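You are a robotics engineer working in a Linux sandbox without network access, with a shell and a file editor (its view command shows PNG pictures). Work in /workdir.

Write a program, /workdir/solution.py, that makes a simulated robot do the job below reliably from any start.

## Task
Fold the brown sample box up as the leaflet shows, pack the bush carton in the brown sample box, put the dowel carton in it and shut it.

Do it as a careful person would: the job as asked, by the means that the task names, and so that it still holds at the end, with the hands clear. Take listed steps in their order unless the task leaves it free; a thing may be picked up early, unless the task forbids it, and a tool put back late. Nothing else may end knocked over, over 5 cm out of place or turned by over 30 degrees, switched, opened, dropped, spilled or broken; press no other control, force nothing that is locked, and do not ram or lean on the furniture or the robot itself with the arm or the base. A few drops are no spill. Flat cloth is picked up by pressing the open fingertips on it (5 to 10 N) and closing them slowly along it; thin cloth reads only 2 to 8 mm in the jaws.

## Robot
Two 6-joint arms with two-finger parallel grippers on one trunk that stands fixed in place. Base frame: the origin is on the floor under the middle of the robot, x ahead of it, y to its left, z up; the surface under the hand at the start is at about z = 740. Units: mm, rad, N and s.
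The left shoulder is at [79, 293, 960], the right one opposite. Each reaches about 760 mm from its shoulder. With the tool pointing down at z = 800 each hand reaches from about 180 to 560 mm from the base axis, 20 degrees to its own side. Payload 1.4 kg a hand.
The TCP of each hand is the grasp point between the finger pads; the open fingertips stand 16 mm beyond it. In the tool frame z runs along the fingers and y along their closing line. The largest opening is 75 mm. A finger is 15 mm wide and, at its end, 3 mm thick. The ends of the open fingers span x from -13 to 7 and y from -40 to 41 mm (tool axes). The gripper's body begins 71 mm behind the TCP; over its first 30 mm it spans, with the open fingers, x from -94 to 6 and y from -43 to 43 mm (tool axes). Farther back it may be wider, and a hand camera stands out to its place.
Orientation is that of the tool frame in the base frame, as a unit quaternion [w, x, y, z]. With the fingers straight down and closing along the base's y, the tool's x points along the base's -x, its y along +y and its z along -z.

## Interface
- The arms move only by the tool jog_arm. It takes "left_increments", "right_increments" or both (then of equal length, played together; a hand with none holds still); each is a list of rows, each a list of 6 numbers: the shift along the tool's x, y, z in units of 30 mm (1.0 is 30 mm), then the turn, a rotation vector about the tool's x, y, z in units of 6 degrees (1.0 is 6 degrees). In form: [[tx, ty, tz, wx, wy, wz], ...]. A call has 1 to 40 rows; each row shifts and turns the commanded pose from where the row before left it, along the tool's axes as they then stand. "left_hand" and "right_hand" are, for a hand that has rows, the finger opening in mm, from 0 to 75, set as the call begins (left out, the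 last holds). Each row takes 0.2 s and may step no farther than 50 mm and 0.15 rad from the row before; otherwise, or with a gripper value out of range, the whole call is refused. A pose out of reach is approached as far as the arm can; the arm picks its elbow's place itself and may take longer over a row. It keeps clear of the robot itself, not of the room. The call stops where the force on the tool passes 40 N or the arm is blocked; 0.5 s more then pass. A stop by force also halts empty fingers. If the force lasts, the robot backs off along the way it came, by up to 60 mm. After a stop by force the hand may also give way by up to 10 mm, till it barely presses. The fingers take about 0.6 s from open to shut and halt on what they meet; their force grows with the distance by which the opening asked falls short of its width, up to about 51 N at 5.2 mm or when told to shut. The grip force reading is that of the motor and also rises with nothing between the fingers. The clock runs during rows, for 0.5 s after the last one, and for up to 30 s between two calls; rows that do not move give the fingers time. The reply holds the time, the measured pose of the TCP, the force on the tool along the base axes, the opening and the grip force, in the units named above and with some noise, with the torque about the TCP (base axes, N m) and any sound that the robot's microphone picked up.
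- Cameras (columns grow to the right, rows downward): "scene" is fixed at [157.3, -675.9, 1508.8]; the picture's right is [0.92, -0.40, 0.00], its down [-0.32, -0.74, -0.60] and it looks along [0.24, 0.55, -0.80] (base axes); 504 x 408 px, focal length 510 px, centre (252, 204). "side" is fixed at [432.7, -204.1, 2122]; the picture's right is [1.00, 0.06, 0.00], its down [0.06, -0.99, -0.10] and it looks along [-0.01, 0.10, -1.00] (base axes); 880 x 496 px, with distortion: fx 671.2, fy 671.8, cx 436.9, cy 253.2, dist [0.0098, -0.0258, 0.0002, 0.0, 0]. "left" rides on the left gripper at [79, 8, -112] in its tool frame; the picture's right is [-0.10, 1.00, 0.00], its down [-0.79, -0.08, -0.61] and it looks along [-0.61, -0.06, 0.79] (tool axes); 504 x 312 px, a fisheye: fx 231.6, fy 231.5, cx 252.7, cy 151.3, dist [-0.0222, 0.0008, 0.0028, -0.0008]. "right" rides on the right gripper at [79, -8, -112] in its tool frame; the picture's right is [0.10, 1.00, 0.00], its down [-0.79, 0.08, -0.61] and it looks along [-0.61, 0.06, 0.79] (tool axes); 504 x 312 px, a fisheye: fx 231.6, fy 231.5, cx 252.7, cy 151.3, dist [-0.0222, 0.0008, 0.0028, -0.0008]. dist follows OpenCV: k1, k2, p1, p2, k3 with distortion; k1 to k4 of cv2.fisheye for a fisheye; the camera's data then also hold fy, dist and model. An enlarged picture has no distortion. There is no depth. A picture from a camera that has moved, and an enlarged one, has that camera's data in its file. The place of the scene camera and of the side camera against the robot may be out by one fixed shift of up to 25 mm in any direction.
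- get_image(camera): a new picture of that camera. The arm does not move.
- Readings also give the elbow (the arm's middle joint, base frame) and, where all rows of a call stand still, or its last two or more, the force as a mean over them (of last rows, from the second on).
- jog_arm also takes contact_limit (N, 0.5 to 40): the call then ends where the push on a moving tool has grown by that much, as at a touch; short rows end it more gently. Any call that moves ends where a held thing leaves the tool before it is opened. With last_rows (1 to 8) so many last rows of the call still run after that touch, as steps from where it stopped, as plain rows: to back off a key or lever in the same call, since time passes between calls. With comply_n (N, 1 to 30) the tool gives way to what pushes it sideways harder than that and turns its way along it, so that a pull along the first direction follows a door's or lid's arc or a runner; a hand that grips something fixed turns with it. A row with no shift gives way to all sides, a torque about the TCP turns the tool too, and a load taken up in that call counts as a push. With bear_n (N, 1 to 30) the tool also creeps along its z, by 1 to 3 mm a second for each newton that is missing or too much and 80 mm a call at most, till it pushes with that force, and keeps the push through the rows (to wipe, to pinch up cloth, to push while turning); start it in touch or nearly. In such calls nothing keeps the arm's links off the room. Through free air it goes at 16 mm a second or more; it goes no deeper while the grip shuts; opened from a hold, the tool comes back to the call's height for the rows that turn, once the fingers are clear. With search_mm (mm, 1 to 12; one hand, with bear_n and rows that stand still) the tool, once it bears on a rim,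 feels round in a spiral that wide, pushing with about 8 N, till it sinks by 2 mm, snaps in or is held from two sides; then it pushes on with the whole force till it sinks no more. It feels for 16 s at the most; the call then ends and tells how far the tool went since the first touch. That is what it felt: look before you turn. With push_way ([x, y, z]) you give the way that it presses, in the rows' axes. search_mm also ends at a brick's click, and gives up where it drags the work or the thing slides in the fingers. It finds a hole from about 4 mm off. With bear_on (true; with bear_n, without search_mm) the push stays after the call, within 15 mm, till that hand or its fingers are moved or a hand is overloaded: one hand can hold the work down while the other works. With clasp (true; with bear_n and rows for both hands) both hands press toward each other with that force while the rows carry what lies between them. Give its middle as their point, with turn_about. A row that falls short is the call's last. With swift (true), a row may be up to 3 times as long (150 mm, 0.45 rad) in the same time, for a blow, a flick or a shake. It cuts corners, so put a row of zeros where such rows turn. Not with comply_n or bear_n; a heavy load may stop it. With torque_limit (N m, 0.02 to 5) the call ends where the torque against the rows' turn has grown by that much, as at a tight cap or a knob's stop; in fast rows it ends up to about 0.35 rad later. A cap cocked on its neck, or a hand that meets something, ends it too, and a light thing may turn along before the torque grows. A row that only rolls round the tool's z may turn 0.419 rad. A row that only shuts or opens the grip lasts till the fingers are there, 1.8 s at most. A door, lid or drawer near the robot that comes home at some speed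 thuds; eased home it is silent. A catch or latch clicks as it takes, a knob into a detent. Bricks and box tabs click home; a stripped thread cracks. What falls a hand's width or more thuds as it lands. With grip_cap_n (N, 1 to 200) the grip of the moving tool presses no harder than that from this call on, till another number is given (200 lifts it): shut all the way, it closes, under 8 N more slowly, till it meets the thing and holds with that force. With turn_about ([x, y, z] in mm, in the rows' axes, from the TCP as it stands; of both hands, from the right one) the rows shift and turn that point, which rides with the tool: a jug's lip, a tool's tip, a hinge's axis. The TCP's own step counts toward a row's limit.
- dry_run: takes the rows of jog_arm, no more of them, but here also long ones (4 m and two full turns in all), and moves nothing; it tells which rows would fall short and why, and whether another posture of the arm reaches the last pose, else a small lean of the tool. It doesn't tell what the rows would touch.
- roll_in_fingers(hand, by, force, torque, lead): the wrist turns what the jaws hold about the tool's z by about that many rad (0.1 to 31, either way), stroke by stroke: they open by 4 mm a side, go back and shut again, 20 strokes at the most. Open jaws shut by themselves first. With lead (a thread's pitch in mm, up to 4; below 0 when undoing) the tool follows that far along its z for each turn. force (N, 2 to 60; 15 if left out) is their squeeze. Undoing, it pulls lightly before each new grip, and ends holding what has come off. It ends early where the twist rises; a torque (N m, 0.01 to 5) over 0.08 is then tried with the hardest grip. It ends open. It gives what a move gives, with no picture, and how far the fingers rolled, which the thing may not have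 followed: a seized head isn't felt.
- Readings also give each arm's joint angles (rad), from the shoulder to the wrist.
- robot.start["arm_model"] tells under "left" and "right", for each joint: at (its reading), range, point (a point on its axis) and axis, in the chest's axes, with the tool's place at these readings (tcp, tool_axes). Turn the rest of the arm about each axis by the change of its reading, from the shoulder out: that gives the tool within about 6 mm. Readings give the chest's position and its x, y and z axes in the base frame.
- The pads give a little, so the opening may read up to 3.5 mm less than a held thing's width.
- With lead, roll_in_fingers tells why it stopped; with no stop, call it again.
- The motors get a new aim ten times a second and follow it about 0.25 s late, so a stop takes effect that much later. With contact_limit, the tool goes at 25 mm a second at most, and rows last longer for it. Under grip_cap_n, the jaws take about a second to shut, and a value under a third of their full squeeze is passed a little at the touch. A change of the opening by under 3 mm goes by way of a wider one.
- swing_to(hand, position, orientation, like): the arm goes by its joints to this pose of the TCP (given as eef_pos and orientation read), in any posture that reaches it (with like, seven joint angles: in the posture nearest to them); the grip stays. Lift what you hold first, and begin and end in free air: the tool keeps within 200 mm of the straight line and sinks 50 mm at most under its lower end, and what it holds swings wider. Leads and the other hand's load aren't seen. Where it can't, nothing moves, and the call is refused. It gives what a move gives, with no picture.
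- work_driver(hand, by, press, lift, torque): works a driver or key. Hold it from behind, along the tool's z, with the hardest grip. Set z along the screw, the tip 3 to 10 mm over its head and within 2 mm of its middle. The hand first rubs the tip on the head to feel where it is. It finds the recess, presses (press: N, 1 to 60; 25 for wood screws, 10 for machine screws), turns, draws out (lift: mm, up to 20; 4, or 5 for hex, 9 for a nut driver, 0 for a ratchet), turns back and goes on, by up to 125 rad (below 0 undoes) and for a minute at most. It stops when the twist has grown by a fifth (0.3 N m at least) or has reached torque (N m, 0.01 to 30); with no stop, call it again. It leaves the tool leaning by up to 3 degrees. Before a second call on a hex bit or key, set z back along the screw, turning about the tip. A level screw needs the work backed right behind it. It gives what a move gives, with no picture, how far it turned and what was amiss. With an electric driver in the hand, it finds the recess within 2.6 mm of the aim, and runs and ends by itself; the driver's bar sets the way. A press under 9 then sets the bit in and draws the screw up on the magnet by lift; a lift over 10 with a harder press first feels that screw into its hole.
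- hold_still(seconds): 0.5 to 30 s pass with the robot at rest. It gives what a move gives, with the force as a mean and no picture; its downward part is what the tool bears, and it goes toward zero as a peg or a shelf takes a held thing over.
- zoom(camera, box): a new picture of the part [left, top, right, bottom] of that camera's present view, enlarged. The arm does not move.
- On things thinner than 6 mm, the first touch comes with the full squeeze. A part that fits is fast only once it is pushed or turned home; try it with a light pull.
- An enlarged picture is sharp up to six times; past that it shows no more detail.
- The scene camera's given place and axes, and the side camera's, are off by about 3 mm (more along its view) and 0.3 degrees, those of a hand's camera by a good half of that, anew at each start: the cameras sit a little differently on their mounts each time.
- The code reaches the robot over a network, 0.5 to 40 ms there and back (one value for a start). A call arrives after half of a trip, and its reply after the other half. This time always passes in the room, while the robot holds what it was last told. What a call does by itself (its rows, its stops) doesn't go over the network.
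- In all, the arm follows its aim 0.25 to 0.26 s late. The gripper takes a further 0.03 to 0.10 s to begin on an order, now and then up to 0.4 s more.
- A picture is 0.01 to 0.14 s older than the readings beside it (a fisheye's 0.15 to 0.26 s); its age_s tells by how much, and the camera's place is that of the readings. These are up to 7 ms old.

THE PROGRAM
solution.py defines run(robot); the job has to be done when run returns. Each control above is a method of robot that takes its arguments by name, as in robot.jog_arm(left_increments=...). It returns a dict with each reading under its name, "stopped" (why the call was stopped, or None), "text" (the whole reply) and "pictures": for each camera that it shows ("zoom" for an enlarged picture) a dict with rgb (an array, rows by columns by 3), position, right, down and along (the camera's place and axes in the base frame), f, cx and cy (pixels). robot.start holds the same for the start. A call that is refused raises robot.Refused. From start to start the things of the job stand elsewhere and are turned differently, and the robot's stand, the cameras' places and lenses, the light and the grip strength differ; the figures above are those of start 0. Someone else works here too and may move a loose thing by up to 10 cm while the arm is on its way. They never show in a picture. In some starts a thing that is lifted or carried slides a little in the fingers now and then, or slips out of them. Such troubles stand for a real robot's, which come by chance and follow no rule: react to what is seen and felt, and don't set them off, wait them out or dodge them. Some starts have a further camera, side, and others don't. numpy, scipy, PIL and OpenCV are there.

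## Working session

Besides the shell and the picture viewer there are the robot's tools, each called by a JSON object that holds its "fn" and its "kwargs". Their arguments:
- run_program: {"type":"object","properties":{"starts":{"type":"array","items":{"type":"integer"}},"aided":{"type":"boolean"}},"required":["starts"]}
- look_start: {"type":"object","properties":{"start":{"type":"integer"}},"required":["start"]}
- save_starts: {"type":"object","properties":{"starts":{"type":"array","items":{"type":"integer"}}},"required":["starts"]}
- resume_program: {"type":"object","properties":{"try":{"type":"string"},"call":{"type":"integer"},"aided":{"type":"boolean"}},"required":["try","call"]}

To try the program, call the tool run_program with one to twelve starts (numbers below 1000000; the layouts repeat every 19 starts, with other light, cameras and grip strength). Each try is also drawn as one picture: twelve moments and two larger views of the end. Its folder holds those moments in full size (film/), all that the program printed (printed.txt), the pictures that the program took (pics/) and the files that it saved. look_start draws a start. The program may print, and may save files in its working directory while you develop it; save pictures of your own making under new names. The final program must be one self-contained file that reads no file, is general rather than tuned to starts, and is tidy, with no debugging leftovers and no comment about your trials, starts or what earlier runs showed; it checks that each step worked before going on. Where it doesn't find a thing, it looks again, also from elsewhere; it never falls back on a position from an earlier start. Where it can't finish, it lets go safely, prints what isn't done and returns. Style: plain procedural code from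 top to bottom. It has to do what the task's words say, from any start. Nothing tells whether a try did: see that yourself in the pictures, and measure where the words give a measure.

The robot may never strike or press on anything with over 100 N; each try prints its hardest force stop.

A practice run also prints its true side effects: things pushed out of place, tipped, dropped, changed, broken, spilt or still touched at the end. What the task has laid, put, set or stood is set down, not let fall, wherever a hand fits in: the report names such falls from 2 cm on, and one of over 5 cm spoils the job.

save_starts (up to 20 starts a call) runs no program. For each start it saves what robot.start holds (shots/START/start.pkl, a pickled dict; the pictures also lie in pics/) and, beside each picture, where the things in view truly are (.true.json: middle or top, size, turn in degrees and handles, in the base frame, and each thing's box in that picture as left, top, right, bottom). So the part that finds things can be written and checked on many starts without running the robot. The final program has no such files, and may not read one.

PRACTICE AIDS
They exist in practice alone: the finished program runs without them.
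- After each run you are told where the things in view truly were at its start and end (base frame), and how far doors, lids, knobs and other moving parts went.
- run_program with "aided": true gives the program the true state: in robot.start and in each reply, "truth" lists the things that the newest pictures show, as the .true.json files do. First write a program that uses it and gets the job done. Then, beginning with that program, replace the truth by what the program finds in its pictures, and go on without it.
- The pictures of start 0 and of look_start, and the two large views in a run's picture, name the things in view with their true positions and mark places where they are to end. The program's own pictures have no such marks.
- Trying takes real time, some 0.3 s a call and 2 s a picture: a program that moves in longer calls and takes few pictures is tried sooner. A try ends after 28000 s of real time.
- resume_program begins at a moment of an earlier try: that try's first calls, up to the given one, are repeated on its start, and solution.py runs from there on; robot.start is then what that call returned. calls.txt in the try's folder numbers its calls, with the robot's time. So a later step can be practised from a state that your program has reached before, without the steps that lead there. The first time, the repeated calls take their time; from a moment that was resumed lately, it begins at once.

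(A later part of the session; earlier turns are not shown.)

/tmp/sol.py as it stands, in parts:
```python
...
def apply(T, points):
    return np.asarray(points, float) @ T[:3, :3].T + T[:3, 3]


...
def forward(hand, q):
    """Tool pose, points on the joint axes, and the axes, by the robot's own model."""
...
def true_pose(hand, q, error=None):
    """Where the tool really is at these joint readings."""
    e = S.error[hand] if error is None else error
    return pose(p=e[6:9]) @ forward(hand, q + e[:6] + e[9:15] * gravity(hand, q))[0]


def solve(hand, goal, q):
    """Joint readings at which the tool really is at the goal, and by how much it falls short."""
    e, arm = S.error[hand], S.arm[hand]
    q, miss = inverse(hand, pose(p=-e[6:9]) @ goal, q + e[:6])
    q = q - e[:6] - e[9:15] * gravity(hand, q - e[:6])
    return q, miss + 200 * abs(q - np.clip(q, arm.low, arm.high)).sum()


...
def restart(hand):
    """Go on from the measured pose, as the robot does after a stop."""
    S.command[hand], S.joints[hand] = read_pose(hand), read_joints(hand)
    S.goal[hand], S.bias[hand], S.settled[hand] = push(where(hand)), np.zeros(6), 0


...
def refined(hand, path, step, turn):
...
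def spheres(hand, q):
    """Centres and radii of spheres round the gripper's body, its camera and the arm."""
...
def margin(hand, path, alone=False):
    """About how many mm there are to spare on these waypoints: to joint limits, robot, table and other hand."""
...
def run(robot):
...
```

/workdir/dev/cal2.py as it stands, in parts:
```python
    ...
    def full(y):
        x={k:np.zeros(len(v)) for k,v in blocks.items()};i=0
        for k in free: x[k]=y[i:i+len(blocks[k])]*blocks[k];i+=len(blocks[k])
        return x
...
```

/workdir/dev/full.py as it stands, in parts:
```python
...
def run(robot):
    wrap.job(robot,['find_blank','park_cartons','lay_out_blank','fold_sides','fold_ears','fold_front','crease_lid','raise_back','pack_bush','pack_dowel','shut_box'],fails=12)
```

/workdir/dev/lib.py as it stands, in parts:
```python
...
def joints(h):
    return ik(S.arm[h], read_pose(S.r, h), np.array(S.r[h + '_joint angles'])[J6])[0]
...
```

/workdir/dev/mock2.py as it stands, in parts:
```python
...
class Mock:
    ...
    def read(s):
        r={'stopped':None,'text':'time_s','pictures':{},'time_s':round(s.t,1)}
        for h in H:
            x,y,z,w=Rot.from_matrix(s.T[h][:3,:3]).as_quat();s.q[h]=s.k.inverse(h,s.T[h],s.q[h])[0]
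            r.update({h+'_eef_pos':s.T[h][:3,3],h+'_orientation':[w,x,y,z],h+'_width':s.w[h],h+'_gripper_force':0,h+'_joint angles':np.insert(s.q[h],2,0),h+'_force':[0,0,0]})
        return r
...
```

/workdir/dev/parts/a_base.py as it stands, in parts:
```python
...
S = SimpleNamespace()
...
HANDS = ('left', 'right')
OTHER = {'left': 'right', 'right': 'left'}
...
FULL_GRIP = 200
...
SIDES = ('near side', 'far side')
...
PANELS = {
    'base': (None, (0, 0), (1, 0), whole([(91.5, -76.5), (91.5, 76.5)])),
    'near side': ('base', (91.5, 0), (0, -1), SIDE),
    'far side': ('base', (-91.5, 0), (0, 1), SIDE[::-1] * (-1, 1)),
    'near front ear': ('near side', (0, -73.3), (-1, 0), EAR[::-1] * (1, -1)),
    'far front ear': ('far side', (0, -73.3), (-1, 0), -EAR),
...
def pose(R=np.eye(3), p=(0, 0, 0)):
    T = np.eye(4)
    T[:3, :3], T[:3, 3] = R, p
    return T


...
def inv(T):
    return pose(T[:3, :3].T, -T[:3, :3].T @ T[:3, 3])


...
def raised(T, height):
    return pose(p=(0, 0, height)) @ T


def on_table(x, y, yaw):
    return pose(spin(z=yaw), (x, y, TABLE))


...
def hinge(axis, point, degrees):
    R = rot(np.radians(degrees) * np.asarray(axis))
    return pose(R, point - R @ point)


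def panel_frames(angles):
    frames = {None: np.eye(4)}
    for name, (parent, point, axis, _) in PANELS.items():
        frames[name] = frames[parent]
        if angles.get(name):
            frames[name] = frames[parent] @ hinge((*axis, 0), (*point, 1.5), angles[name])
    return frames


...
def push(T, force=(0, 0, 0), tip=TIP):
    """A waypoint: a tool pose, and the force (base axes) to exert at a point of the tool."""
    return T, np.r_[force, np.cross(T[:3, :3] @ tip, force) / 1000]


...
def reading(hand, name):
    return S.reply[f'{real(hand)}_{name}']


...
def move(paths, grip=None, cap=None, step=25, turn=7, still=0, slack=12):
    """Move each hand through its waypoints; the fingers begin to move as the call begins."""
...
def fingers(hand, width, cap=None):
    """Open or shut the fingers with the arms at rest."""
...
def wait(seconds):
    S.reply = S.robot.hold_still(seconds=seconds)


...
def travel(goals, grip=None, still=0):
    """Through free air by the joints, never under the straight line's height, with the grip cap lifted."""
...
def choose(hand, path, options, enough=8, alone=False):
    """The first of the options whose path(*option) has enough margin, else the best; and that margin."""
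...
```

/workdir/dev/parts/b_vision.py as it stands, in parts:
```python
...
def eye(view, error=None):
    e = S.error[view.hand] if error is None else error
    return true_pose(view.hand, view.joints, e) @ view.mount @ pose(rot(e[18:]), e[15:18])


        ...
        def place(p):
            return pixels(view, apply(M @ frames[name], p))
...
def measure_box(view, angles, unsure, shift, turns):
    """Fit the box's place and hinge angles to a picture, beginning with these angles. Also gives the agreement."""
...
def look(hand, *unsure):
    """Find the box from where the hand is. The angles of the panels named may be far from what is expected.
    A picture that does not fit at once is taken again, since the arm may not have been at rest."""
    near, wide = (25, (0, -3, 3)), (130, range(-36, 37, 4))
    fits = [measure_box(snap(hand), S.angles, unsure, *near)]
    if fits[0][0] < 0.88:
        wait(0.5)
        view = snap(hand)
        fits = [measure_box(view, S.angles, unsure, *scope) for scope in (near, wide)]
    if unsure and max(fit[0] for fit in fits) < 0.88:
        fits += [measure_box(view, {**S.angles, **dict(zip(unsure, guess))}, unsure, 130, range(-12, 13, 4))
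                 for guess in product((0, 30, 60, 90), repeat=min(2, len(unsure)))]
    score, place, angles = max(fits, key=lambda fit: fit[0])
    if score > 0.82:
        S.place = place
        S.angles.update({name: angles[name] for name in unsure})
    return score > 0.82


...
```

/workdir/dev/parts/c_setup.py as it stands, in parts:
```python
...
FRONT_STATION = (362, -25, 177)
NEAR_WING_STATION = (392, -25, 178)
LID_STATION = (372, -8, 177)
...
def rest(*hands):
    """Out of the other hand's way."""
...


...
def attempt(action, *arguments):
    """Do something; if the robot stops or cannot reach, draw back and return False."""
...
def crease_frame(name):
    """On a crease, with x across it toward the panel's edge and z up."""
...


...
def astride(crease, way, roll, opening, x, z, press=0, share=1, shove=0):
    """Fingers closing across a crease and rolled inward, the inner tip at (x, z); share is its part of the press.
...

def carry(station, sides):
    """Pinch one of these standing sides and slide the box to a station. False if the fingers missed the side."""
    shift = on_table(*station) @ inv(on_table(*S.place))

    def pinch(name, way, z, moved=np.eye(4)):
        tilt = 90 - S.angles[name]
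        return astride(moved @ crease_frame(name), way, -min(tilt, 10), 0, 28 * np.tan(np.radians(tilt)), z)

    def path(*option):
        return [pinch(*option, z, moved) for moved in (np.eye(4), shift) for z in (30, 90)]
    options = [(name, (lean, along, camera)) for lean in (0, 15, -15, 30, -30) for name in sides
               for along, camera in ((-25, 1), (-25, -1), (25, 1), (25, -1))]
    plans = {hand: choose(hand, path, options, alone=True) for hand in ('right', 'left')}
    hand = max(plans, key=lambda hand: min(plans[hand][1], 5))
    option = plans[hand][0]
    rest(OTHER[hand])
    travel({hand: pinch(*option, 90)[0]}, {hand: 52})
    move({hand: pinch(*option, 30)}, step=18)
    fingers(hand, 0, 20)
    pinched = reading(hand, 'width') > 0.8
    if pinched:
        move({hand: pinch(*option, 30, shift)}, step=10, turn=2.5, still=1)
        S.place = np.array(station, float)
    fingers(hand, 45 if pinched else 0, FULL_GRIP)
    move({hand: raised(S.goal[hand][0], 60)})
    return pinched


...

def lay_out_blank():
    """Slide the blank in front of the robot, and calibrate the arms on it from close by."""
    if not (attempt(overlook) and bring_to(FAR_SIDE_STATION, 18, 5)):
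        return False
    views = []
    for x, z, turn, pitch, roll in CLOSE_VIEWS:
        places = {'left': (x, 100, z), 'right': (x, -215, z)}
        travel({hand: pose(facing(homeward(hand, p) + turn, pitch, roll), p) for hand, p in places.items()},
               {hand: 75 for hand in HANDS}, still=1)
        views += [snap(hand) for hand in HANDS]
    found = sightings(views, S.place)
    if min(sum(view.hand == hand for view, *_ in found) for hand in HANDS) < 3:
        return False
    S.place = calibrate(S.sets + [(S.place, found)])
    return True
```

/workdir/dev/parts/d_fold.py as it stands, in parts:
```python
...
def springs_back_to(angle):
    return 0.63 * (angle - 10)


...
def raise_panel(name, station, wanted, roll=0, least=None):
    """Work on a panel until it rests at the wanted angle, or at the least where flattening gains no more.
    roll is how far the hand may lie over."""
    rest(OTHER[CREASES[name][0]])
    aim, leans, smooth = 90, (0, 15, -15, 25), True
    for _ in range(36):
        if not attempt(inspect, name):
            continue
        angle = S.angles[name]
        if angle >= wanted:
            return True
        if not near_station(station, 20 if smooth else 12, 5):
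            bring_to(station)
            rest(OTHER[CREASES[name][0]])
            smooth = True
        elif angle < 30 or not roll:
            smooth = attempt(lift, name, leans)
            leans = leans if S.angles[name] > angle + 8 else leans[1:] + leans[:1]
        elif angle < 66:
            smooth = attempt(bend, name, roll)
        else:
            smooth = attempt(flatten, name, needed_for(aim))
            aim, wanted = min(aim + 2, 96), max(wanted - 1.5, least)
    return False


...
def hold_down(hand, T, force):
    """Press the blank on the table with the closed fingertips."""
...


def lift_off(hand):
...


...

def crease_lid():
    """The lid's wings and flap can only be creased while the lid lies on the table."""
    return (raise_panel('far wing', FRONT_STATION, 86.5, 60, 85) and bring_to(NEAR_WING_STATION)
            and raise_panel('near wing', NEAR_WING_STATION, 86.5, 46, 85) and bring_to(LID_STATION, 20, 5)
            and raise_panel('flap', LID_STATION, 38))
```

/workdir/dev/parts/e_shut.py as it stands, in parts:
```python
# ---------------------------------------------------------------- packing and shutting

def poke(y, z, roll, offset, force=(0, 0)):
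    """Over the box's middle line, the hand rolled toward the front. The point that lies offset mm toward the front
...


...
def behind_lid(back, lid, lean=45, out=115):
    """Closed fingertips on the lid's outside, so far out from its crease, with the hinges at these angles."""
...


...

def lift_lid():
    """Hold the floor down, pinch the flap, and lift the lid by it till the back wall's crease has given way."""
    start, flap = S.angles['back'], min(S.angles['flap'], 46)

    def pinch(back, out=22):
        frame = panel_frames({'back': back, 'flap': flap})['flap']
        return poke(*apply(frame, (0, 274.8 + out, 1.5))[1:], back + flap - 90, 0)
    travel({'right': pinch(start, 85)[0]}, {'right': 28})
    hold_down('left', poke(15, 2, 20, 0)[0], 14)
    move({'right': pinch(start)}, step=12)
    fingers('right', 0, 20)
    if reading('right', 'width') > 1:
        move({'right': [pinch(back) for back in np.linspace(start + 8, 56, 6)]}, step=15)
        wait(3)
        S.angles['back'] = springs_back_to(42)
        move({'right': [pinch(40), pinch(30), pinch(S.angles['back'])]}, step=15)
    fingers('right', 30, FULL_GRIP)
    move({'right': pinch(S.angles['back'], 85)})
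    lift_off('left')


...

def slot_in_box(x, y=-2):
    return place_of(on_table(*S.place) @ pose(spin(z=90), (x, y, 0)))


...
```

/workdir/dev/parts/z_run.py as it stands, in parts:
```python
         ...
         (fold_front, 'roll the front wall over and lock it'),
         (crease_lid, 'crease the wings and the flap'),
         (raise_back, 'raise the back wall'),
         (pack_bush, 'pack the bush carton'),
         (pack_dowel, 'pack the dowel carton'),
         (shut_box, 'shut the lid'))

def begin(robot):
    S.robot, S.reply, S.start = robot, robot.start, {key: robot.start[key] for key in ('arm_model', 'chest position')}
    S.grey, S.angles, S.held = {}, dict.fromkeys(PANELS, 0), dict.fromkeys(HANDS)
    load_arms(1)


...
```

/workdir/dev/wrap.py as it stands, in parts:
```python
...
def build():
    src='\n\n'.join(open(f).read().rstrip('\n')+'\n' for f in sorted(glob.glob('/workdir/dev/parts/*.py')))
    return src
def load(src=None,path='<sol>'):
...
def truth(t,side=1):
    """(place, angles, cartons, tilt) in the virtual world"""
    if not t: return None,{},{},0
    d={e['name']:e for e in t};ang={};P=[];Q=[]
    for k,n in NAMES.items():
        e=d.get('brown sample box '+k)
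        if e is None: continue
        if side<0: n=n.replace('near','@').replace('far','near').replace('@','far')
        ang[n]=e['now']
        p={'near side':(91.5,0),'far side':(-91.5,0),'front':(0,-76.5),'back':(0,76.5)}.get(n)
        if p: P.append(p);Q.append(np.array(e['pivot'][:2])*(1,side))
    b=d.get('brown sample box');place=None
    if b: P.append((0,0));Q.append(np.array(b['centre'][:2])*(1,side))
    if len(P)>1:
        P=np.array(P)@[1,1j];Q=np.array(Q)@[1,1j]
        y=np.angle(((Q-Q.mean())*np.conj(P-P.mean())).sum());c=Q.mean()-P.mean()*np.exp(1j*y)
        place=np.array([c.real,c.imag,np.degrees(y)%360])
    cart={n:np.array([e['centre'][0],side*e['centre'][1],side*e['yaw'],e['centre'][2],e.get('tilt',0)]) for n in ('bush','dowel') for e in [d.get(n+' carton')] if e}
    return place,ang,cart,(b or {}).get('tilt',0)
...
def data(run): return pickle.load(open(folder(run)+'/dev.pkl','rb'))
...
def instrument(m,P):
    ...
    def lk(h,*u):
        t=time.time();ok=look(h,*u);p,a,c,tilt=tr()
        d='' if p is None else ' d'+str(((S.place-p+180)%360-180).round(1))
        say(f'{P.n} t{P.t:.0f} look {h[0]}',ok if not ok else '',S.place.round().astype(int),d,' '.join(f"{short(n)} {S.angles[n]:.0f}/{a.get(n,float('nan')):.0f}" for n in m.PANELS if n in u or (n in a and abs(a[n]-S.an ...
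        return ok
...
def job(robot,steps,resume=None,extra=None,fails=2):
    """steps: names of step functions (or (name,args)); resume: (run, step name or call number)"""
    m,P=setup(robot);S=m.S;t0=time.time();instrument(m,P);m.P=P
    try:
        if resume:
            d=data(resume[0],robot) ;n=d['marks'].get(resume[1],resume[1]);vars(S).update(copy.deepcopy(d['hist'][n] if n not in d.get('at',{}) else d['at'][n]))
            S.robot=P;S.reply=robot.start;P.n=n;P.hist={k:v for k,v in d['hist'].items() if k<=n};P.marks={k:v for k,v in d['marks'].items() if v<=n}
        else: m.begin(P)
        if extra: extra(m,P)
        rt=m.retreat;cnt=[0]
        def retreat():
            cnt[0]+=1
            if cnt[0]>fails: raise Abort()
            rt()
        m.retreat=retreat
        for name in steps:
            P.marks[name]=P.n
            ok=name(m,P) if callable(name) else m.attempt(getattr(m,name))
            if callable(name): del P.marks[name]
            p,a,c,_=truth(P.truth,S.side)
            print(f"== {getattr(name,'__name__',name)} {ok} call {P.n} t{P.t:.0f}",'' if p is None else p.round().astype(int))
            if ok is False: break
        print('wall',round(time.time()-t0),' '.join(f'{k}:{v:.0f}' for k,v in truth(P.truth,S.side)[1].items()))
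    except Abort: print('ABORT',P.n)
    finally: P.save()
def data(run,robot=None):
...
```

```bash
cd /workdir/dev; cat > /tmp/edit1.py <<'EOF'
import re
def sub(f,a,b):
    p='/workdir/dev/parts/'+f;s=open(p).read();assert s.count(a)==1,(f,a,s.count(a));open(p,'w').write(s.replace(a,b))
def between(f,a,b,new):
    p='/workdir/dev/parts/'+f;s=open(p).read();i=s.index(a);j=s.index(b,i);open(p,'w').write(s[:i]+new+s[j:])
sub('a_base.py',"'base': (None, (0, 0), (1, 0),","'base': (None, (0, 76.5), (-1, 0),")
sub('a_base.py','''def panel_frames(angles):
    frames = {None: np.eye(4)}
''','''def panel_frames(angles):
    """A box that is tipped lies on its back wall and lid; its base then stands at the back wall's angle."""
    angles = {**angles, 'base': angles['back']} if angles.get('tipped') else angles
    frames = {None: np.eye(4)}
''')
sub('b_vision.py','''        fits = [measure_box(view, S.angles, unsure, *scope) for scope in (near, wide)]
''','''        fits = [measure_box(view, S.angles, unsure, *scope) for scope in (near, wide)]
        if S.angles['tipped']:
            fits.append(measure_box(view, {**S.angles, 'tipped': False}, unsure, *wide))
''')
sub('b_vision.py',"S.angles.update({name: angles[name] for name in unsure})","S.angles.update({name: angles[name] for name in (*unsure, 'tipped')})")
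between('c_setup.py','def carry(station','def lay_out_blank','''def pinch_side(hands, sides, spots, floors, force):
    """Pinch a standing side at one of these spots (y), so that the hand can lead the floor through these poses.
    Gives the hand and its pose in the floor's frame, or None for the pose if the fingers missed the side."""
    def grip(name, lean, y, camera, z):
        tilt, way = 90 - S.angles[name], (lean, y * np.sign(PANELS[name][1][0]), camera)
        T, _ = astride(crease_frame(name), way, -min(tilt, 10), 0, 28 * np.tan(np.radians(tilt)), z)
        return inv(floors[0]) @ T

    def path(*option):
        return [floor @ grip(*option, z) for floor in (floors[0], floors[-1]) for z in (30, 90)]
    options = list(product(sides, (0, 15, -15, 30, -30), spots, (1, -1)))
    options.sort(key=lambda option: abs(option[1]))
    plans = {hand: choose(hand, path, options, alone=True) for hand in hands}
    hand = max(plans, key=lambda hand: min(plans[hand][1], 5))
    option = plans[hand][0]
    rest(OTHER[hand])
    travel({hand: floors[0] @ grip(*option, 90)}, {hand: 52})
    move({hand: floors[0] @ grip(*option, 30)}, step=18)
    fingers(hand, 0, force)
    if reading(hand, 'width') > 0.8:
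        return hand, grip(*option, 30)
    fingers(hand, 0, FULL_GRIP)
    move({hand: floors[0] @ grip(*option, 90)})
    return hand, None


def release_side(hand, floor, grip):
    fingers(hand, 45, FULL_GRIP)
    move({hand: floor @ raised(grip, 60)})


def carry(station, sides, tipped):
    """Slide the box to a station by one of these sides, and roll it on or off its back wall on the way."""
    ends = [(*place, S.angles['back'] * tip) for place, tip in ((S.place, S.angles['tipped']), (station, tipped))]
    floors = [on_table(*place) @ panel_frames({'base': tip})['base'] for *place, tip in np.linspace(*ends, 5)]
    hand, grip = pinch_side(('right', 'left'), sides, (-25,) if S.angles['back'] > 10 else (-25, 25), floors, 20)
    if grip is None:
        return False
    S.angles['tipped'] |= tipped
    move({hand: [floor @ grip for floor in floors[1:]]}, step=10, turn=2.5, still=1)
    S.place, S.angles['tipped'] = np.array(station, float), tipped
    release_side(hand, floors[-1], grip)
    return True


def near_station(station, shift, turn):
    return np.linalg.norm((S.place - station)[:2]) < shift and abs(S.place[2] - station[2]) < turn


def bring_to(station, shift=12, turn=3, tipped=False):
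    """Carry the box by a side that stands within easy reach; failing that, drag it while its front lies flat."""
    def there():
        return near_station(station, shift, turn) and S.angles['tipped'] == tipped
    moved = True
    for _ in range(5):
        if there():
            return True
        sides = [name for name in SIDES if S.angles[name] > 60 and crease_frame(name)[0, 3] < 505]
        by_side = sides and moved or S.angles['inner']
        moved = attempt(carry, station, sides, tipped) if by_side else attempt(drag, station)
        attempt(overlook, *(() if moved else SIDES))
    return there()


''')
sub('d_fold.py','''    aim, leans, smooth = 90, (0, 15, -15, 25), True
    for _ in range(36):
        if not attempt(inspect, name):
            continue
''','''    aim, leans, smooth, tipped = 90, (0, 15, -15, 25), True, PANELS[name][0] == 'lid'
    for _ in range(36):
        if tipped and not S.angles['tipped']:
            if not (raise_back() and bring_to(station, tipped=True)):
                return False
            rest('left')
        if not attempt(inspect, name) or S.angles['tipped'] != tipped:
            continue
''')
sub('d_fold.py',"            bring_to(station)\n            rest(OTHER","            bring_to(station, tipped=tipped)\n            rest(OTHER")
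p='/workdir/dev/parts/d_fold.py';s=open(p).read();i=s.index('def crease_lid');open(p,'w').write(s[:i].rstrip('\n')+'\n')
sub('e_shut.py','# ---------------------------------------------------------------- packing and shutting','# ---------------------------------------------------------------- the back wall and the lid')
between('e_shut.py','def lift_lid','def slot_in_box','''def under_lid(back):
    """Closed fingers slanting in under the lid's end, so that it rests on them at this angle of the back wall."""
    out = 245 if S.angles['flap'] < 20 else 198
    return poke(54.5 + out * np.cos(np.radians(back)), out * np.sin(np.radians(back)) - 27, -55, 3)


def slip_under_lid(back):
    T, _ = under_lid(back)
    outside = pose(p=on_table(*S.place)[:3, 1] * 60) @ T
    travel({'right': raised(outside, 80)}, {'right': 0})
    move({'right': [outside, T]}, step=20)


def lift_lid():
    """Tilt the box by a side till the other hand gets under the lid. Then hold the box down by that side,
    and lift the lid till the back wall's crease has given way."""
    box = on_table(*S.place)
    floors = [box @ hinge((1, 0, 0), (0, -76.5, 0), tilt) for tilt in (0, 13)]
    _, grip = pinch_side(('left',), SIDES, (35,), floors, 30)
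    if grip is None:
        return
    move({'left': floors[1] @ grip}, step=5, turn=2.5)
    slip_under_lid(10)
    move({'left': [box @ grip, push(box @ grip, (0, 0, -13))]}, step=5, turn=2.5)
    move({'right': [under_lid(back) for back in range(18, 59, 8)]}, step=15)
    wait(3)
    S.angles['back'] = springs_back_to(42)
    move({'right': [under_lid(back) for back in (45, 35, 25, 15)] + [poke(350, 35, -55, 3), poke(355, 110, -55, 3)],
          'left': box @ grip}, step=15)
    release_side('left', box, grip)


def push_back_up():
    """Hold the floor down, slip the other hand under the lid, and push the back wall upright."""
    hold_down('left', poke(-10, 2, 20, 0)[0], 14)
    slip_under_lid(max(10, S.angles['back'] - 4))
    rising = [under_lid(back) for back in (35, 45)] + [behind_lid(back, 0) for back in (60, 75)]
    move({'right': rising + [behind_lid(85, 0, 40), behind_lid(90, 12, 35)]}, step=15)
    wait(7)
    move({'right': [behind_lid(back, 0) for back in (80, 70, 60, 50, 38)] + [poke(290, 100, -45, 3)]})
    lift_off('left')
    S.angles['back'] = springs_back_to(80)


def raise_back():
    for _ in range(8):
        if not attempt(see_box, 'back'):
            continue
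        if S.angles['back'] > 35:
            return True
        if near_station(FRONT_STATION, 22, 6):
            attempt(push_back_up if S.angles['back'] > 10 else lift_lid)
        else:
            bring_to(FRONT_STATION)
    return False


def crease_lid():
    """The wings and the flap are creased against the table, with the box tipped onto its raised back wall."""
    return (raise_panel('far wing', FRONT_STATION, 86.5, 60, 85) and bring_to(NEAR_WING_STATION, tipped=True)
            and raise_panel('near wing', NEAR_WING_STATION, 86.5, 46, 85) and bring_to(LID_STATION, 20, 5, True)
            and raise_panel('flap', LID_STATION, 38))


def stand_box_up():
    return bring_to(LID_STATION) and raise_back() and bring_to(LID_STATION, 22, 6)


# ---------------------------------------------------------------- packing and shutting

''')
sub('z_run.py','''         (crease_lid, 'crease the wings and the flap'),
         (raise_back, 'raise the back wall'),
''','''         (raise_back, 'raise the back wall'),
         (crease_lid, 'fold the wings and the flap'),
         (stand_box_up, 'stand the box on its floor'),
''')
sub('z_run.py',"S.grey, S.angles, S.held = {}, dict.fromkeys(PANELS, 0), dict.fromkeys(HANDS)","S.grey, S.angles, S.held = {}, {**dict.fromkeys(PANELS, 0), 'tipped': False}, dict.fromkeys(HANDS)")
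EOF
python3 /tmp/edit1.py && python3 - <<'EOF'
import re
p='/workdir/dev/wrap.py';s=open(p).read()
s=s.replace("        P=np.array(P)@[1,1j];","        P=np.array(P,float);P[:,1]=76.5+(P[:,1]-76.5)*np.cos(np.radians((b or {}).get('tilt',0)))\n        P=np.array(P)@[1,1j];")
s=s.replace("f'tilt{tilt}'*(tilt>1))","f'tilt{tilt}'*(tilt>1),'T'*bool(S.angles.get('tipped')))")
s=s.replace("            S.robot=P;S.reply=robot.start;P.n=n;","            S.angles.setdefault('tipped',False);S.robot=P;S.reply=robot.start;P.n=n;")
open(p,'w').write(s)
p='/workdir/dev/full.py';s=open(p).read()
open(p,'w').write(s.replace("'crease_lid','raise_back',","'raise_back','crease_lid','stand_box_up',"))
EOF
cat > ord.py <<'EOF'
"""offline: reach and clearance of the hands against the box in the reordered steps"""
import sys,copy,traceback,numpy as np
sys.path.insert(0,'/workdir/dev')
import wrap,mock2
from matplotlib.path import Path
EOF
python3 -c "import matplotlib; print(matplotlib.__version__)"; python3 -c "
import wrap;m=wrap.load();print('ok')"
```

```text
okTraceback (most recent call last):
  File "<string>", line 1, in <module>
    import matplotlib; print(matplotlib.__version__)
    ^^^^^^^^^^^^^^^^^
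ModuleNotFoundError: No module named 'matplotlib'
```

```bash
cd /workdir/dev; cat > ord.py <<'EOF'
"""offline: reach and clearance of the hands against the box in the reordered steps"""
import sys,copy,traceback,numpy as np,cv2
sys.path.insert(0,'/workdir/dev')
import wrap,mock2
m=wrap.load();S=m.S
def setup(run,place):
    d=wrap.data(run);R=mock2.Mock(int(run.split('start')[1])%19);vars(S).update(copy.deepcopy(d['hist'][d['marks']['crease_lid']]))
    S.angles['tipped']=False;S.robot=R;S.reply=R.start
    for h in m.HANDS: m.restart(h)
    m.rest('left','right');S.place=np.array(place,float)
def dist(hand,q,names):
    c,r=m.spheres(hand,q);T=m.true_pose(hand,q);c=c+(T[:3,3]-m.forward(hand,q)[0][:3,3]);fr=m.panel_frames(S.angles);best=(999,)
    for n in names:
        p=m.apply(m.inv(m.on_table(*S.place)@fr[n]),c);o=m.PANELS[n][3].astype('f4')
        d=np.hypot([min(0,cv2.pointPolygonTest(o,(float(x),float(y)),True)) for x,y,_ in p],p[:,2]-1.5)-r-1.5
        best=min(best,(d.min(),n,int(d.argmin())))
    return best
log={};mv=m.move;rd=m.reading
m.reading=lambda h,n: max(3,rd(h,n)) if n=='width' else 13 if n=='gripper_force' else rd(h,n)
def move(paths,grip=None,cap=None,step=25,turn=7,**k):
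    who=[f.name for f in traceback.extract_stack() if f.filename=='<sol>' and f.name not in('move','attempt')]
    for h,p in paths.items():
        q=S.joints[h]
        for w in m.refined(h,p,step,turn):
            q=m.solve(h,w[0],q)[0];key=(who[0],who[-1],h[0]);a=log.setdefault(key,[999,(999,)])
            a[0]=min(a[0],m.margin(h,[w]));a[1]=min(a[1],dist(h,q,m.PANELS))
    mv(paths,grip,cap,step,turn,**k)
m.move=move;m.look=lambda *a:True
ch=m.choose
def choose(h,*a,**k):
    r=ch(h,*a,**k)
    if V: print('     choose',h[0],r[0],round(r[1]))
    return r
m.choose=choose
def do(f,*a,**k):
    log.clear()
    try: f(*a,**k)
    except RuntimeError as e: print('  ERR',e)
    print(' ',f.__name__,a[:1],' | '.join(f'{k[1]} {k[2]} m{v[0]:.0f} d{v[1][0]:.0f} {v[1][1]}#{v[1][2]}' for k,v in log.items() if v[0]<12 or v[1][0]<15))
if __name__=='__main__':
  V=len(sys.argv)>2
  for place in eval(sys.argv[1]):
    print(place);setup('088_start80',place);A=S.angles
    do(m.see_box);do(m.lift_lid);A['back']=18;do(m.see_box);do(m.push_back_up);A['back']=42;do(m.see_box)
    for name,st,roll in(('far wing',m.FRONT_STATION,60),('near wing',m.NEAR_WING_STATION,46),('flap',m.LID_STATION,0)):
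        do(m.bring_to,st,tipped=True);m.rest('left');do(m.inspect,name)
        for lean in (0,15,-15,25): A[name]=0;do(m.lift,name,(lean,))
        A[name]=40
        if roll: do(m.inspect,name);do(m.bend,name,roll);A[name]=75;do(m.inspect,name);do(m.flatten,name,153);A[name]=88
    do(m.bring_to,m.LID_STATION);do(m.see_box)
EOF
time python3 ord.py "[(367,-20,177)]" v
```

```text
(367, -20, 177)
  see_box () 
     choose l ('near side', 0, 35, -1) 38
  lift_lid () travel r m4 d167 flap#0 | lift_lid r m-4 d43 flap#5
  see_box () travel r m-1 d142 flap#1
  push_back_up () hold_down l m64 d12 inner#2 | travel r m-3 d139 flap#1 | slip_under_lid r m6 d44 flap#5 | lift_off l m66 d13 inner#2
  see_box () 
     choose r ('near side', 0, -25, 1) 47
     choose l ('far side', 0, -25, -1) -110
  bring_to ((362, -25, 177),) carry r m45 d-11 front#10
     choose r (0, -220, 1) 80
  inspect ('far wing',) 
     choose r (0, -220, 1) 60
  lift ('far wing',) 
     choose r (15, -220, 1) 52
  lift ('far wing',) 
     choose r (-15, -220, 1) 45
  lift ('far wing',) 
     choose r (25, -220, 1) 26
  lift ('far wing',) lift r m-0 d-10 far side#15
     choose r (0, -220, 1) 80
  inspect ('far wing',) 
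     choose r (-15, -220, -1) 6
  bend ('far wing',) bend r m6 d5 back#2
     choose r (0, -220, 1) 78
  inspect ('far wing',) 
     choose r (0, -220, 1) 75
  flatten ('far wing',) 
     choose r ('near side', 0, -25, 1) 55
     choose l ('near side', 15, -25, -1) -151
  bring_to ((392, -25, 178),) travel r m3 d116 top#4
     choose r (0, 220, 1) 23
  inspect ('near wing',) 
     choose r (0, 220, 1) 18
  lift ('near wing',) lift r m-2 d22 near back ear#0
     choose r (15, 220, 1) 8
  lift ('near wing',) lift r m-25 d50 near back ear#0
     choose r (-15, 220, 1) 25
  lift ('near wing',) lift r m10 d-1 near back ear#0
     choose r (25, 220, 1) 5
  lift ('near wing',) lift r m-31 d48 lid#9
     choose r (0, 220, 1) 23
  inspect ('near wing',) 
     choose r (25, 220, 1) 9
  bend ('near wing',) bend r m9 d18 far wing#21
     choose r (0, 220, 1) 23
  inspect ('near wing',) 
     choose r (0, 220, 1) 58
  flatten ('near wing',) 
     choose r ('near side', 0, -25, 1) 65
     choose l ('near side', -30, -25, 1) -193
  bring_to ((372, -8, 177),) travel r m10 d108 near wing#15
     choose r (0, -35, -1) 26
  inspect ('flap',) 
     choose r (0, -35, -1) 26
  lift ('flap',) 
     choose r (15, -35, -1) -21
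  lift ('flap',) lift r m-24 d29 near wing#11
     choose r (-15, -35, -1) 45
  lift ('flap',) lift r m39 d11 far wing#2
     choose r (25, -35, -1) -56
  lift ('flap',) lift r m-60 d12 near wing#11
     choose r ('near side', 0, -25, 1) 52
     choose l ('near side', 30, -25, -1) -151
  bring_to ((372, -8, 177),) travel r m10 d108 near wing#15 | carry r m51 d-10 front#10
  see_box () travel r m12 d146 flap#2
real	0m7.018s
user	0m6.762s
sys	0m0.135s
```

```bash
cd /workdir/dev; sed -i "s/pinch_side(('left',), SIDES, (35,)/pinch_side(('left',), SIDES, (25,)/" parts/e_shut.py; python3 - <<'EOF'
import ord,numpy as np
ord.V=0
m=ord.m;S=m.S
for run in ('088_start80','088_start73','088_start77'):
  for place in [(362,-25,177),(345,-35,172),(380,-35,182),(380,-10,172),(350,-10,182)]:
    ord.setup(run,place)
    out=[]
    for lean in (45,50,55):
        ms=[]
        for y,z in ((356,16),(356,96),(296,16),(285,65),(250,130),(185,181)):
            w=m.poke(y,z,-lean,3);ms.append(round(m.margin('right',[w],alone=True)))
        out.append(ms)
    q=m.solve('right',m.poke(356,96,-55,3)[0],S.joints['right'])[0]
    print(run[-2:],place,out,np.minimum(q-S.arm['right'].low,S.arm['right'].high-q).round(2))
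EOF
```

```text
80 (362, -25, 177) [[46, 35, 49, 99, 79, 85], [46, 19, 46, 50, 70, 83], [38, 1, 38, 49, 59, 79]] [1.97 1.15 1.41 0.06 0.77 1.19]
80 (345, -35, 172) [[-9, 53, -1, 99, 95, 100], [-10, 38, -2, -1, 87, 99], [-11, 21, -3, -1, 76, 97]] [1.85 1.28 1.36 0.16 0.79 1.16]
80 (380, -35, 182) [[33, -6, 54, 60, 44, 50], [10, -116, 46, 44, 32, 44], [-106, -138, 37, 25, 17, 36]] [ 2.04  0.91  0.93 -0.19  0.78  1.17]
80 (380, -10, 172) [[25, 64, 33, 103, 110, 115], [24, 50, 32, 34, 104, 118], [24, 34, 32, 33, 97, 105]] [1.96 1.27 1.39 0.22 0.72 1.29]
80 (350, -10, 182) [[54, 24, 54, 88, 69, 74], [46, 7, 46, 72, 59, 71], [24, -102, 38, 57, 47, 66]] [ 2.05  1.09  1.28 -0.01  0.77  1.19]
73 (362, -25, 177) [[50, 31, 52, 95, 75, 80], [49, 15, 48, 82, 67, 79], [35, -3, 40, 52, 55, 75]] [1.98 1.15 1.4  0.04 0.75 1.22]
73 (345, -35, 172) [[-6, 49, 1, 100, 92, 97], [-7, 35, 1, 97, 84, 97], [-7, 18, 0, 2, 74, 95]] [1.86 1.29 1.36 0.14 0.77 1.19]
73 (380, -35, 182) [[27, -102, 56, 54, 39, 45], [5, -122, 48, 39, 27, 39], [-111, -144, 32, 20, 13, 32]] [ 2.05  0.9   0.91 -0.22  0.77  1.2 ]
73 (380, -10, 172) [[29, 61, 36, 104, 106, 111], [28, 47, 35, 96, 101, 115], [27, 31, 35, 36, 94, 104]] [1.98 1.28 1.4  0.2  0.71 1.32]
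73 (350, -10, 182) [[56, 19, 56, 83, 64, 70], [41, 2, 48, 69, 55, 67], [19, -107, 40, 53, 42, 62]] [ 2.06  1.09  1.27 -0.03  0.76  1.22]
77 (362, -25, 177) [[44, 37, 47, 101, 81, 86], [44, 21, 47, 48, 72, 84], [40, 3, 40, 48, 60, 80]] [1.96 1.16 1.42 0.07 0.74 1.18]
77 (345, -35, 172) [[-11, 54, -3, 98, 96, 101], [-12, 39, -4, -2, 87, 100], [-13, 23, -5, -3, 77, 97]] [1.84 1.29 1.35 0.17 0.77 1.15]
77 (380, -35, 182) [[36, -4, 56, 62, 46, 51], [13, -114, 48, 46, 34, 46], [-102, -135, 39, 28, 19, 38]] [ 2.02  0.92  0.95 -0.18  0.76  1.16]
77 (380, -10, 172) [[23, 66, 32, 105, 111, 116], [22, 52, 31, 33, 105, 117], [22, 36, 30, 32, 98, 100]] [1.95 1.28 1.38 0.23 0.7  1.27]
77 (350, -10, 182) [[56, 26, 56, 89, 70, 76], [48, 9, 48, 70, 61, 72], [27, -10, 40, 59, 48, 67]] [2.04 1.1  1.3  0.   0.75 1.18]
```

```bash
cd /workdir/dev; cat > /tmp/edit2.py <<'EOF'
exec(open('/tmp/edit1.py').read().split("sub('a_base.py'")[0])
between('e_shut.py','def under_lid','def crease_lid','''def under_lid(back, lean=55, outward=0, up=0):
    """Closed fingers slanting in under the lid's end, so that it rests on them at this angle of the back wall."""
    y, z = (245 if S.angles['flap'] < 20 else 198) * np.array([np.cos(np.radians(back)), np.sin(np.radians(back))])
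    return poke(y + 54.5 + outward, z - 27 + up, -lean, 3)


def way_out(back):
    return [under_lid(back), under_lid(back, 48, 45), under_lid(back, 42, 45, max(0, 110 - 3.5 * back))]


def slip_under_lid(back):
    *way, (above, _) = way_out(back)
    travel({'right': above}, {'right': 0})
    move({'right': way[::-1]}, step=20)


def lift_lid():
    """Tilt the box by a side till the other hand gets under the lid. Then hold the box down by that side,
    and lift the lid till the back wall's crease has given way."""
    box = on_table(*S.place)
    floors = [box, box @ hinge((1, 0, 0), (0, -76.5, 0), 13)]
    _, grip = pinch_side(('left',), SIDES, (25,), floors, 30)
    if grip is None:
        return
    move({'left': floors[1] @ grip}, step=5, turn=2.5)
    slip_under_lid(10)
    move({'left': [box @ grip, push(box @ grip, (0, 0, -13))]}, step=5, turn=2.5)
    move({'right': [under_lid(back) for back in range(18, 59, 8)]}, step=15)
    wait(3)
    S.angles['back'] = springs_back_to(42)
    move({'right': [under_lid(back) for back in (45, 35, 25)] + way_out(13), 'left': box @ grip}, step=15)
    release_side('left', box, grip)


def push_back_up():
    """Hold the floor down, slip the other hand under the lid, and push the back wall upright."""
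    hold_down('left', poke(-10, 2, 20, 0)[0], 14)
    slip_under_lid(max(10, S.angles['back'] - 4))
    rising = [under_lid(back) for back in (35, 45, 55)] + [behind_lid(back, 0) for back in (68, 78)]
    move({'right': rising + [behind_lid(85, 0, 40), behind_lid(90, 12, 35)]}, step=15)
    wait(7)
    move({'right': rising[:0:-1] + way_out(35)})
    lift_off('left')
    S.angles['back'] = springs_back_to(80)


def raise_back():
    for _ in range(8):
        if not attempt(see_box, 'back'):
            continue
        if S.angles['back'] > 35:
            return True
        if near_station(LID_STATION, 22, 5):
            attempt(push_back_up if S.angles['back'] > 10 else lift_lid)
        else:
            bring_to(LID_STATION)
    return False


''')
sub('e_shut.py',"return bring_to(LID_STATION) and raise_back() and bring_to(LID_STATION, 22, 6)","return bring_to(LID_STATION, 20, 5) and raise_back()")
EOF
python3 /tmp/edit2.py; python3 ord.py "[(367,-20,177),(385,-25,181),(355,-18,173),(375,12,181)]" | grep -E "^\(|lift_lid|push_back|ERR"
cat > /workdir/solution.py <<'EOF'
import sys; sys.path.insert(0,'/workdir/dev')
import wrap
def run(robot):
    wrap.job(robot,['raise_back','crease_lid','stand_box_up'],resume=(88,'crease_lid'),fails=3)
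EOF
```

```text
(367, -20, 177)
  lift_lid () 
  push_back_up () hold_down l m64 d12 inner#2 | lift_off l m66 d13 inner#2
(385, -25, 181)
  lift_lid () 
  push_back_up () hold_down l m77 d13 inner#2 | lift_off l m77 d13 inner#2
(355, -18, 173)
  lift_lid () slip_under_lid r m9 d70 flap#3 | lift_lid r m10 d42 flap#5
  push_back_up () hold_down l m58 d12 inner#2 | slip_under_lid r m10 d44 flap#5 | lift_off l m60 d13 inner#2
(375, 12, 181)
  lift_lid () 
  push_back_up () hold_down l m68 d12 inner#2 | lift_off l m70 d13 inner#2
```

{"fn": "resume_program", "kwargs": {"try": "088_start80", "call": 335, "aided": true}}

```text
start 80: the program ran to its end; ended at 798 s after 94 calls; force stops 0; side effects: none; picture: runs/090_start80/film.png
truly, at the start (base frame, mm): brown sample box middle [424.0, -219.0, 741.0], turned -177.0 degrees; bush carton middle [618.0, 111.0, 748.0], turned 9.0 degrees; brown sample box inside top [424.0, -221.0, 743.0], turned -177.0 degrees; dowel carton middle [452.0, 284.0, 748.0], turned -49.0 degrees; brown sample box right front ear middle [301.0, -122.0, 741.0], turned to -0.0 degrees (shut 90.0, open 0.0); brown sample box right side middle [305.0, -225.0, 741.0], turned to -0.0 degrees (shut 90.0, open 0.0); brown sample box front wall middle [419.0, -115.0, 741.0], turned to -0.0 degrees (shut 90.0, open 0.0); brown sample box wall top middle [418.0, -84.0, 741.0], turned to -0.0 degrees (shut 90.0, open 0.0); brown sample box inner wall middle [417.0, -54.0, 741.0], turned to -0.0 degrees (shut 90.0, open 0.0); brown sample box right back ear middle [310.0, -327.0, 741.0], turned to 0.0 degrees (shut 90.0, open 0.0); brown sample box back wall middle [429.0, -324.0, 741.0], turned to -0.0 degrees (shut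 90.0, open 0.0); brown sample box left front ear middle [538.0, -112.0, 741.0], turned to -0.0 degrees (shut 90.0, open 0.0); brown sample box left side middle [543.0, -214.0, 741.0], turned to -0.0 degrees (shut 90.0, open 0.0); brown sample box right lid wing middle [325.0, -431.0, 741.0], turned to 0.0 degrees (shut 90.0, open 0.0); brown sample box lid middle [433.0, -423.0, 741.0], turned to 0.0 degrees (shut 90.0, open 0.0); brown sample box left back ear middle [548.0, -317.0, 741.0], turned to 0.0 degrees (shut 90.0, open 0.0)
truly, at the end (base frame, mm): brown sample box middle [367.0, -32.0, 741.0], turned 177.0 degrees; bush carton middle [324.0, 248.0, 748.0], turned 1.0 degrees; brown sample box inside top [366.0, -34.0, 743.0], turned 177.0 degrees; dowel carton middle [452.0, 284.0, 748.0], turned -49.0 degrees; brown sample box lid middle [358.0, -205.0, 819.0], turned to 23.8 degrees (shut 90.0, open 0.0); brown sample box lid flap middle [355.0, -267.0, 890.0], turned to 1.1 degrees (shut 90.0, open 0.0); brown sample box right lid wing middle [250.0, -202.0, 821.0], turned to 0.2 degrees (shut 90.0, open 0.0); brown sample box right back ear middle [300.0, -103.0, 769.0], turned to 87.8 degrees (shut 90.0, open 0.0); brown sample box right side middle [275.0, -27.0, 769.0], turned to 89.2 degrees (shut 90.0, open 0.0); brown sample box wall top middle [370.0, 42.0, 797.0], turned to 81.2 degrees (shut 90.0, open 0.0); brown sample box right front ear middle [308.0, 45.0, 769.0], turned to 89.6 degrees (shut 90.0, open 0.0); brown sample box left back ear middle [426.0, -109.0, 770.0], turned to 88.8 degrees (shut 90.0, open 0.0); brown sample box inner wall middle [370.0, 38.0, 770.0], turned to 98.0 degrees (shut 90.0, open 0.0); brown sample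 box back wall middle [362.0, -133.0, 753.0], turned to 24.9 degrees (shut 90.0, open 0.0); brown sample box front wall middle [370.0, 45.0, 769.0], turned to 89.6 degrees (shut 90.0, open 0.0); brown sample box left side middle [459.0, -36.0, 769.0], turned to 88.9 degrees (shut 90.0, open 0.0)
truly, parts that move: brown sample box right front ear turns from 90 (shut) to 0 (open) degrees: -0 at the start, -11.6 to 135.3 on the way, 89.6 at the end; brown sample box right side turns from 90 (shut) to 0 (open) degrees: -0 at the start, -0 to 141.8 on the way, 89.2 at the end; brown sample box front wall turns from 90 (shut) to 0 (open) degrees: -0 at the start, -2.7 to 92.2 on the way, 89.6 at the end; brown sample box wall top turns from 90 (shut) to 0 (open) degrees: -0 at the start, -0.7 to 82.1 on the way, 81.2 at the end; brown sample box inner wall turns from 90 (shut) to 0 (open) degrees: -0 at the start, -0 to 123.1 on the way, 98 at the end; brown sample box right back ear turns from 90 (shut) to 0 (open) degrees: 0 at the start, -11.8 to 151 on the way, 87.8 at the end; brown sample box back wall turns from 90 (shut) to 0 (open) degrees: -0 at the start, -2 to 55.2 on the way, 24.9 at the end; brown sample box left front ear turns from 90 (shut) to 0 (open) degrees: -0 at the start, -15.1 to 136.7 on the way, 89.6 at the end
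== raise_back True call 365 t682 [367 -18 177]
== crease_lid False call 429 t798 [367 -32 177]
wall 177 near side:89 far side:89 near front ear:90 near back ear:88 far back ear:89 front:90 top:81 inner:98 back:25 lid:24 near wing:0 flap:1
```

```bash
cd /workdir; cat runs/090_start80/printed.txt | tail -8; cat runs/090_start80/notes.txt; cat > dev/ang.py <<'EOF'
import sys,numpy as np
sys.path.insert(0,'/workdir/dev')
import wrap
d=wrap.data(sys.argv[1]);a0,a1=int(sys.argv[2]),int(sys.argv[3]);names=sys.argv[4].split(',') if len(sys.argv)>4 else ['back','lid','flap']
side=d['hist'][max(d['hist'])]['side']
for e in d['log']:
    if a0<=e['n']<=a1 and e['name']!='get_image':
        p,a,c,t=wrap.truth(e['r'].get('truth'),side);r=e['r']
        print(e['n'],'/'.join(e['stack'][-4:-1]).replace('attempt/','')[-30:],'' if p is None else p.round().astype(int),'tilt',t,' '.join(f'{n} {a[n]:.0f}' for n in names if n in a),'w',r['left_width'],r['right_width'],r['stopped'] or '')
EOF
python3 dev/ang.py 090_start80 336 366
```

```text
== raise_back True call 365 t682 [367 -18 177]
== crease_lid False call 429 t798 [367 -32 177]
wall 177 near side:89 far side:89 near front ear:90 near back ear:88 far back ear:89 front:90 top:81 inner:98 back:25 lid:24 near wing:0 flap:1
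338 t614 look l  [367 -19 177]  d[0.8 1.  0.4] back 0/0  
354 t652 look l  [368 -17 178]  d[0.7 0.7 0.1] back 18/18  
365 t682 look l  [370 -16 177]  d[ 2.3  1.6 -0.7] back 44/25  
369 t688 look l  [369 -19 177]  d[ 1.4 -1.2 -0.4] back 45/25  
  choose pinch_side l ('far side', 0, -25, -1) -109
381 t712 look r  [374 -23 177]  d[8.5 3.1 0.3] nbear 92/88 back 45/25 lid 0/24  
  choose pinch_side l ('far side', 0, -25, -1) -109
393 t733 look r  [376 -21 177]  d[ 9.8  6.6 -0.1] nbear 92/88 back 45/25 lid 0/24  
  choose pinch_side l ('far side', 0, -25, -1) -109
405 t755 look r  [380 -20 178]  d[7.6 7.6 0.1] nbear 92/88 back 45/25 lid 0/24  
  choose pinch_side l ('far side', 0, -25, -1) -110
417 t776 look r  [379 -27 177]  d[10.4  4.3 -0.3] nbear 92/88 back 45/25 lid 0/24  
  choose pinch_side l ('far side', 0, -25, -1) -110
429 t798 look r  [376 -26 177]  d[ 9.7  5.5 -0.1] nbear 92/88 back 45/25 lid 0/24  
336 rest/travel/move [367 -20 177] tilt 0 back 0 flap 0 w 75.0 0.0 
337 glance/travel/move [367 -20 177] tilt 0 back 0 flap 0 w 75.0 0.0 
339 rest/travel/move [367 -20 177] tilt 0 back 0 flap 0 w 75.0 0.0 
340 pinch_side/travel/move [367 -20 177] tilt 0 back 0 lid -0 w 51.9 0.0 
341 lift_lid/pinch_side/move [367 -20 177] tilt 0 back 0 lid -0 w 51.9 0.0 
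342 lift_lid/pinch_side [368 -20 177] tilt 0 back 0 lid -0 w 2.4 0.0 
343 lift_lid/move [365 -15 177] tilt 12 back -1 flap 0 w 2.4 0.0 
344 slip_under_lid/travel/move [365 -15 177] tilt 12 back -1 lid -0 flap 0 w 2.4 0.0 
345 lift_lid/slip_under_lid/move [365 -14 177] tilt 12 back -1 lid -0 flap 0 w 2.4 0.0 
346 lift_lid/move [367 -18 177] tilt 0 back 6 lid 5 flap 1 w 2.4 0.0 
347 lift_lid/move [367 -17 177] tilt 0 back 47 lid 13 flap 2 w 2.4 0.0 
348 raise_back/lift_lid [367 -17 177] tilt 0 back 48 lid 12 flap 2 w 2.4 0.0 
349 lift_lid/move [367 -18 177] tilt 0 back 18 lid -0 flap 1 w 2.4 0.0 
350 lift_lid/release_side [367 -18 177] tilt 0 back 18 lid -0 flap 1 w 45.3 0.0 
351 lift_lid/release_side/move [367 -18 177] tilt 0 back 18 lid -0 flap 1 w 45.3 0.0 
352 rest/travel/move [367 -18 177] tilt 0 back 18 lid -0 w 45.3 0.0 
353 glance/travel/move [367 -18 177] tilt 0 back 18 flap 1 w 75.0 0.0 
355 hold_down/travel/move [367 -18 177] tilt 0 back 18 lid -0 flap 1 w 0.0 0.0 
356 push_back_up/hold_down/move [367 -18 177] tilt 0 back 18 lid -0 flap 1 w 0.0 0.0 
357 slip_under_lid/travel/move [367 -18 177] tilt 0 back 18 lid -0 flap 1 w 0.0 0.0 
358 sh_back_up/slip_under_lid/move [367 -18 177] tilt 0 back 18 lid -0 flap 1 w 0.0 0.0 
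359 push_back_up/move [367 -18 177] tilt 0 back 55 lid 57 flap 1 w 0.0 0.0 
360 raise_back/push_back_up [367 -18 177] tilt 0 back 55 lid 57 flap 1 w 0.0 0.0 
361 push_back_up/move [367 -18 177] tilt 0 back 25 lid 26 flap 1 w 0.0 0.0 
362 push_back_up/lift_off/move [367 -18 177] tilt 0 back 25 lid 26 flap 1 w 0.0 0.0 
363 rest/travel/move [367 -18 177] tilt 0 back 25 lid 26 flap 1 w 0.0 0.0 
364 glance/travel/move [367 -18 177] tilt 0 back 25 flap 1 w 74.4 0.0 
366 rest/travel/move [367 -18 177] tilt 0 back 25 lid 26 flap 1 w 74.4 0.0 
```

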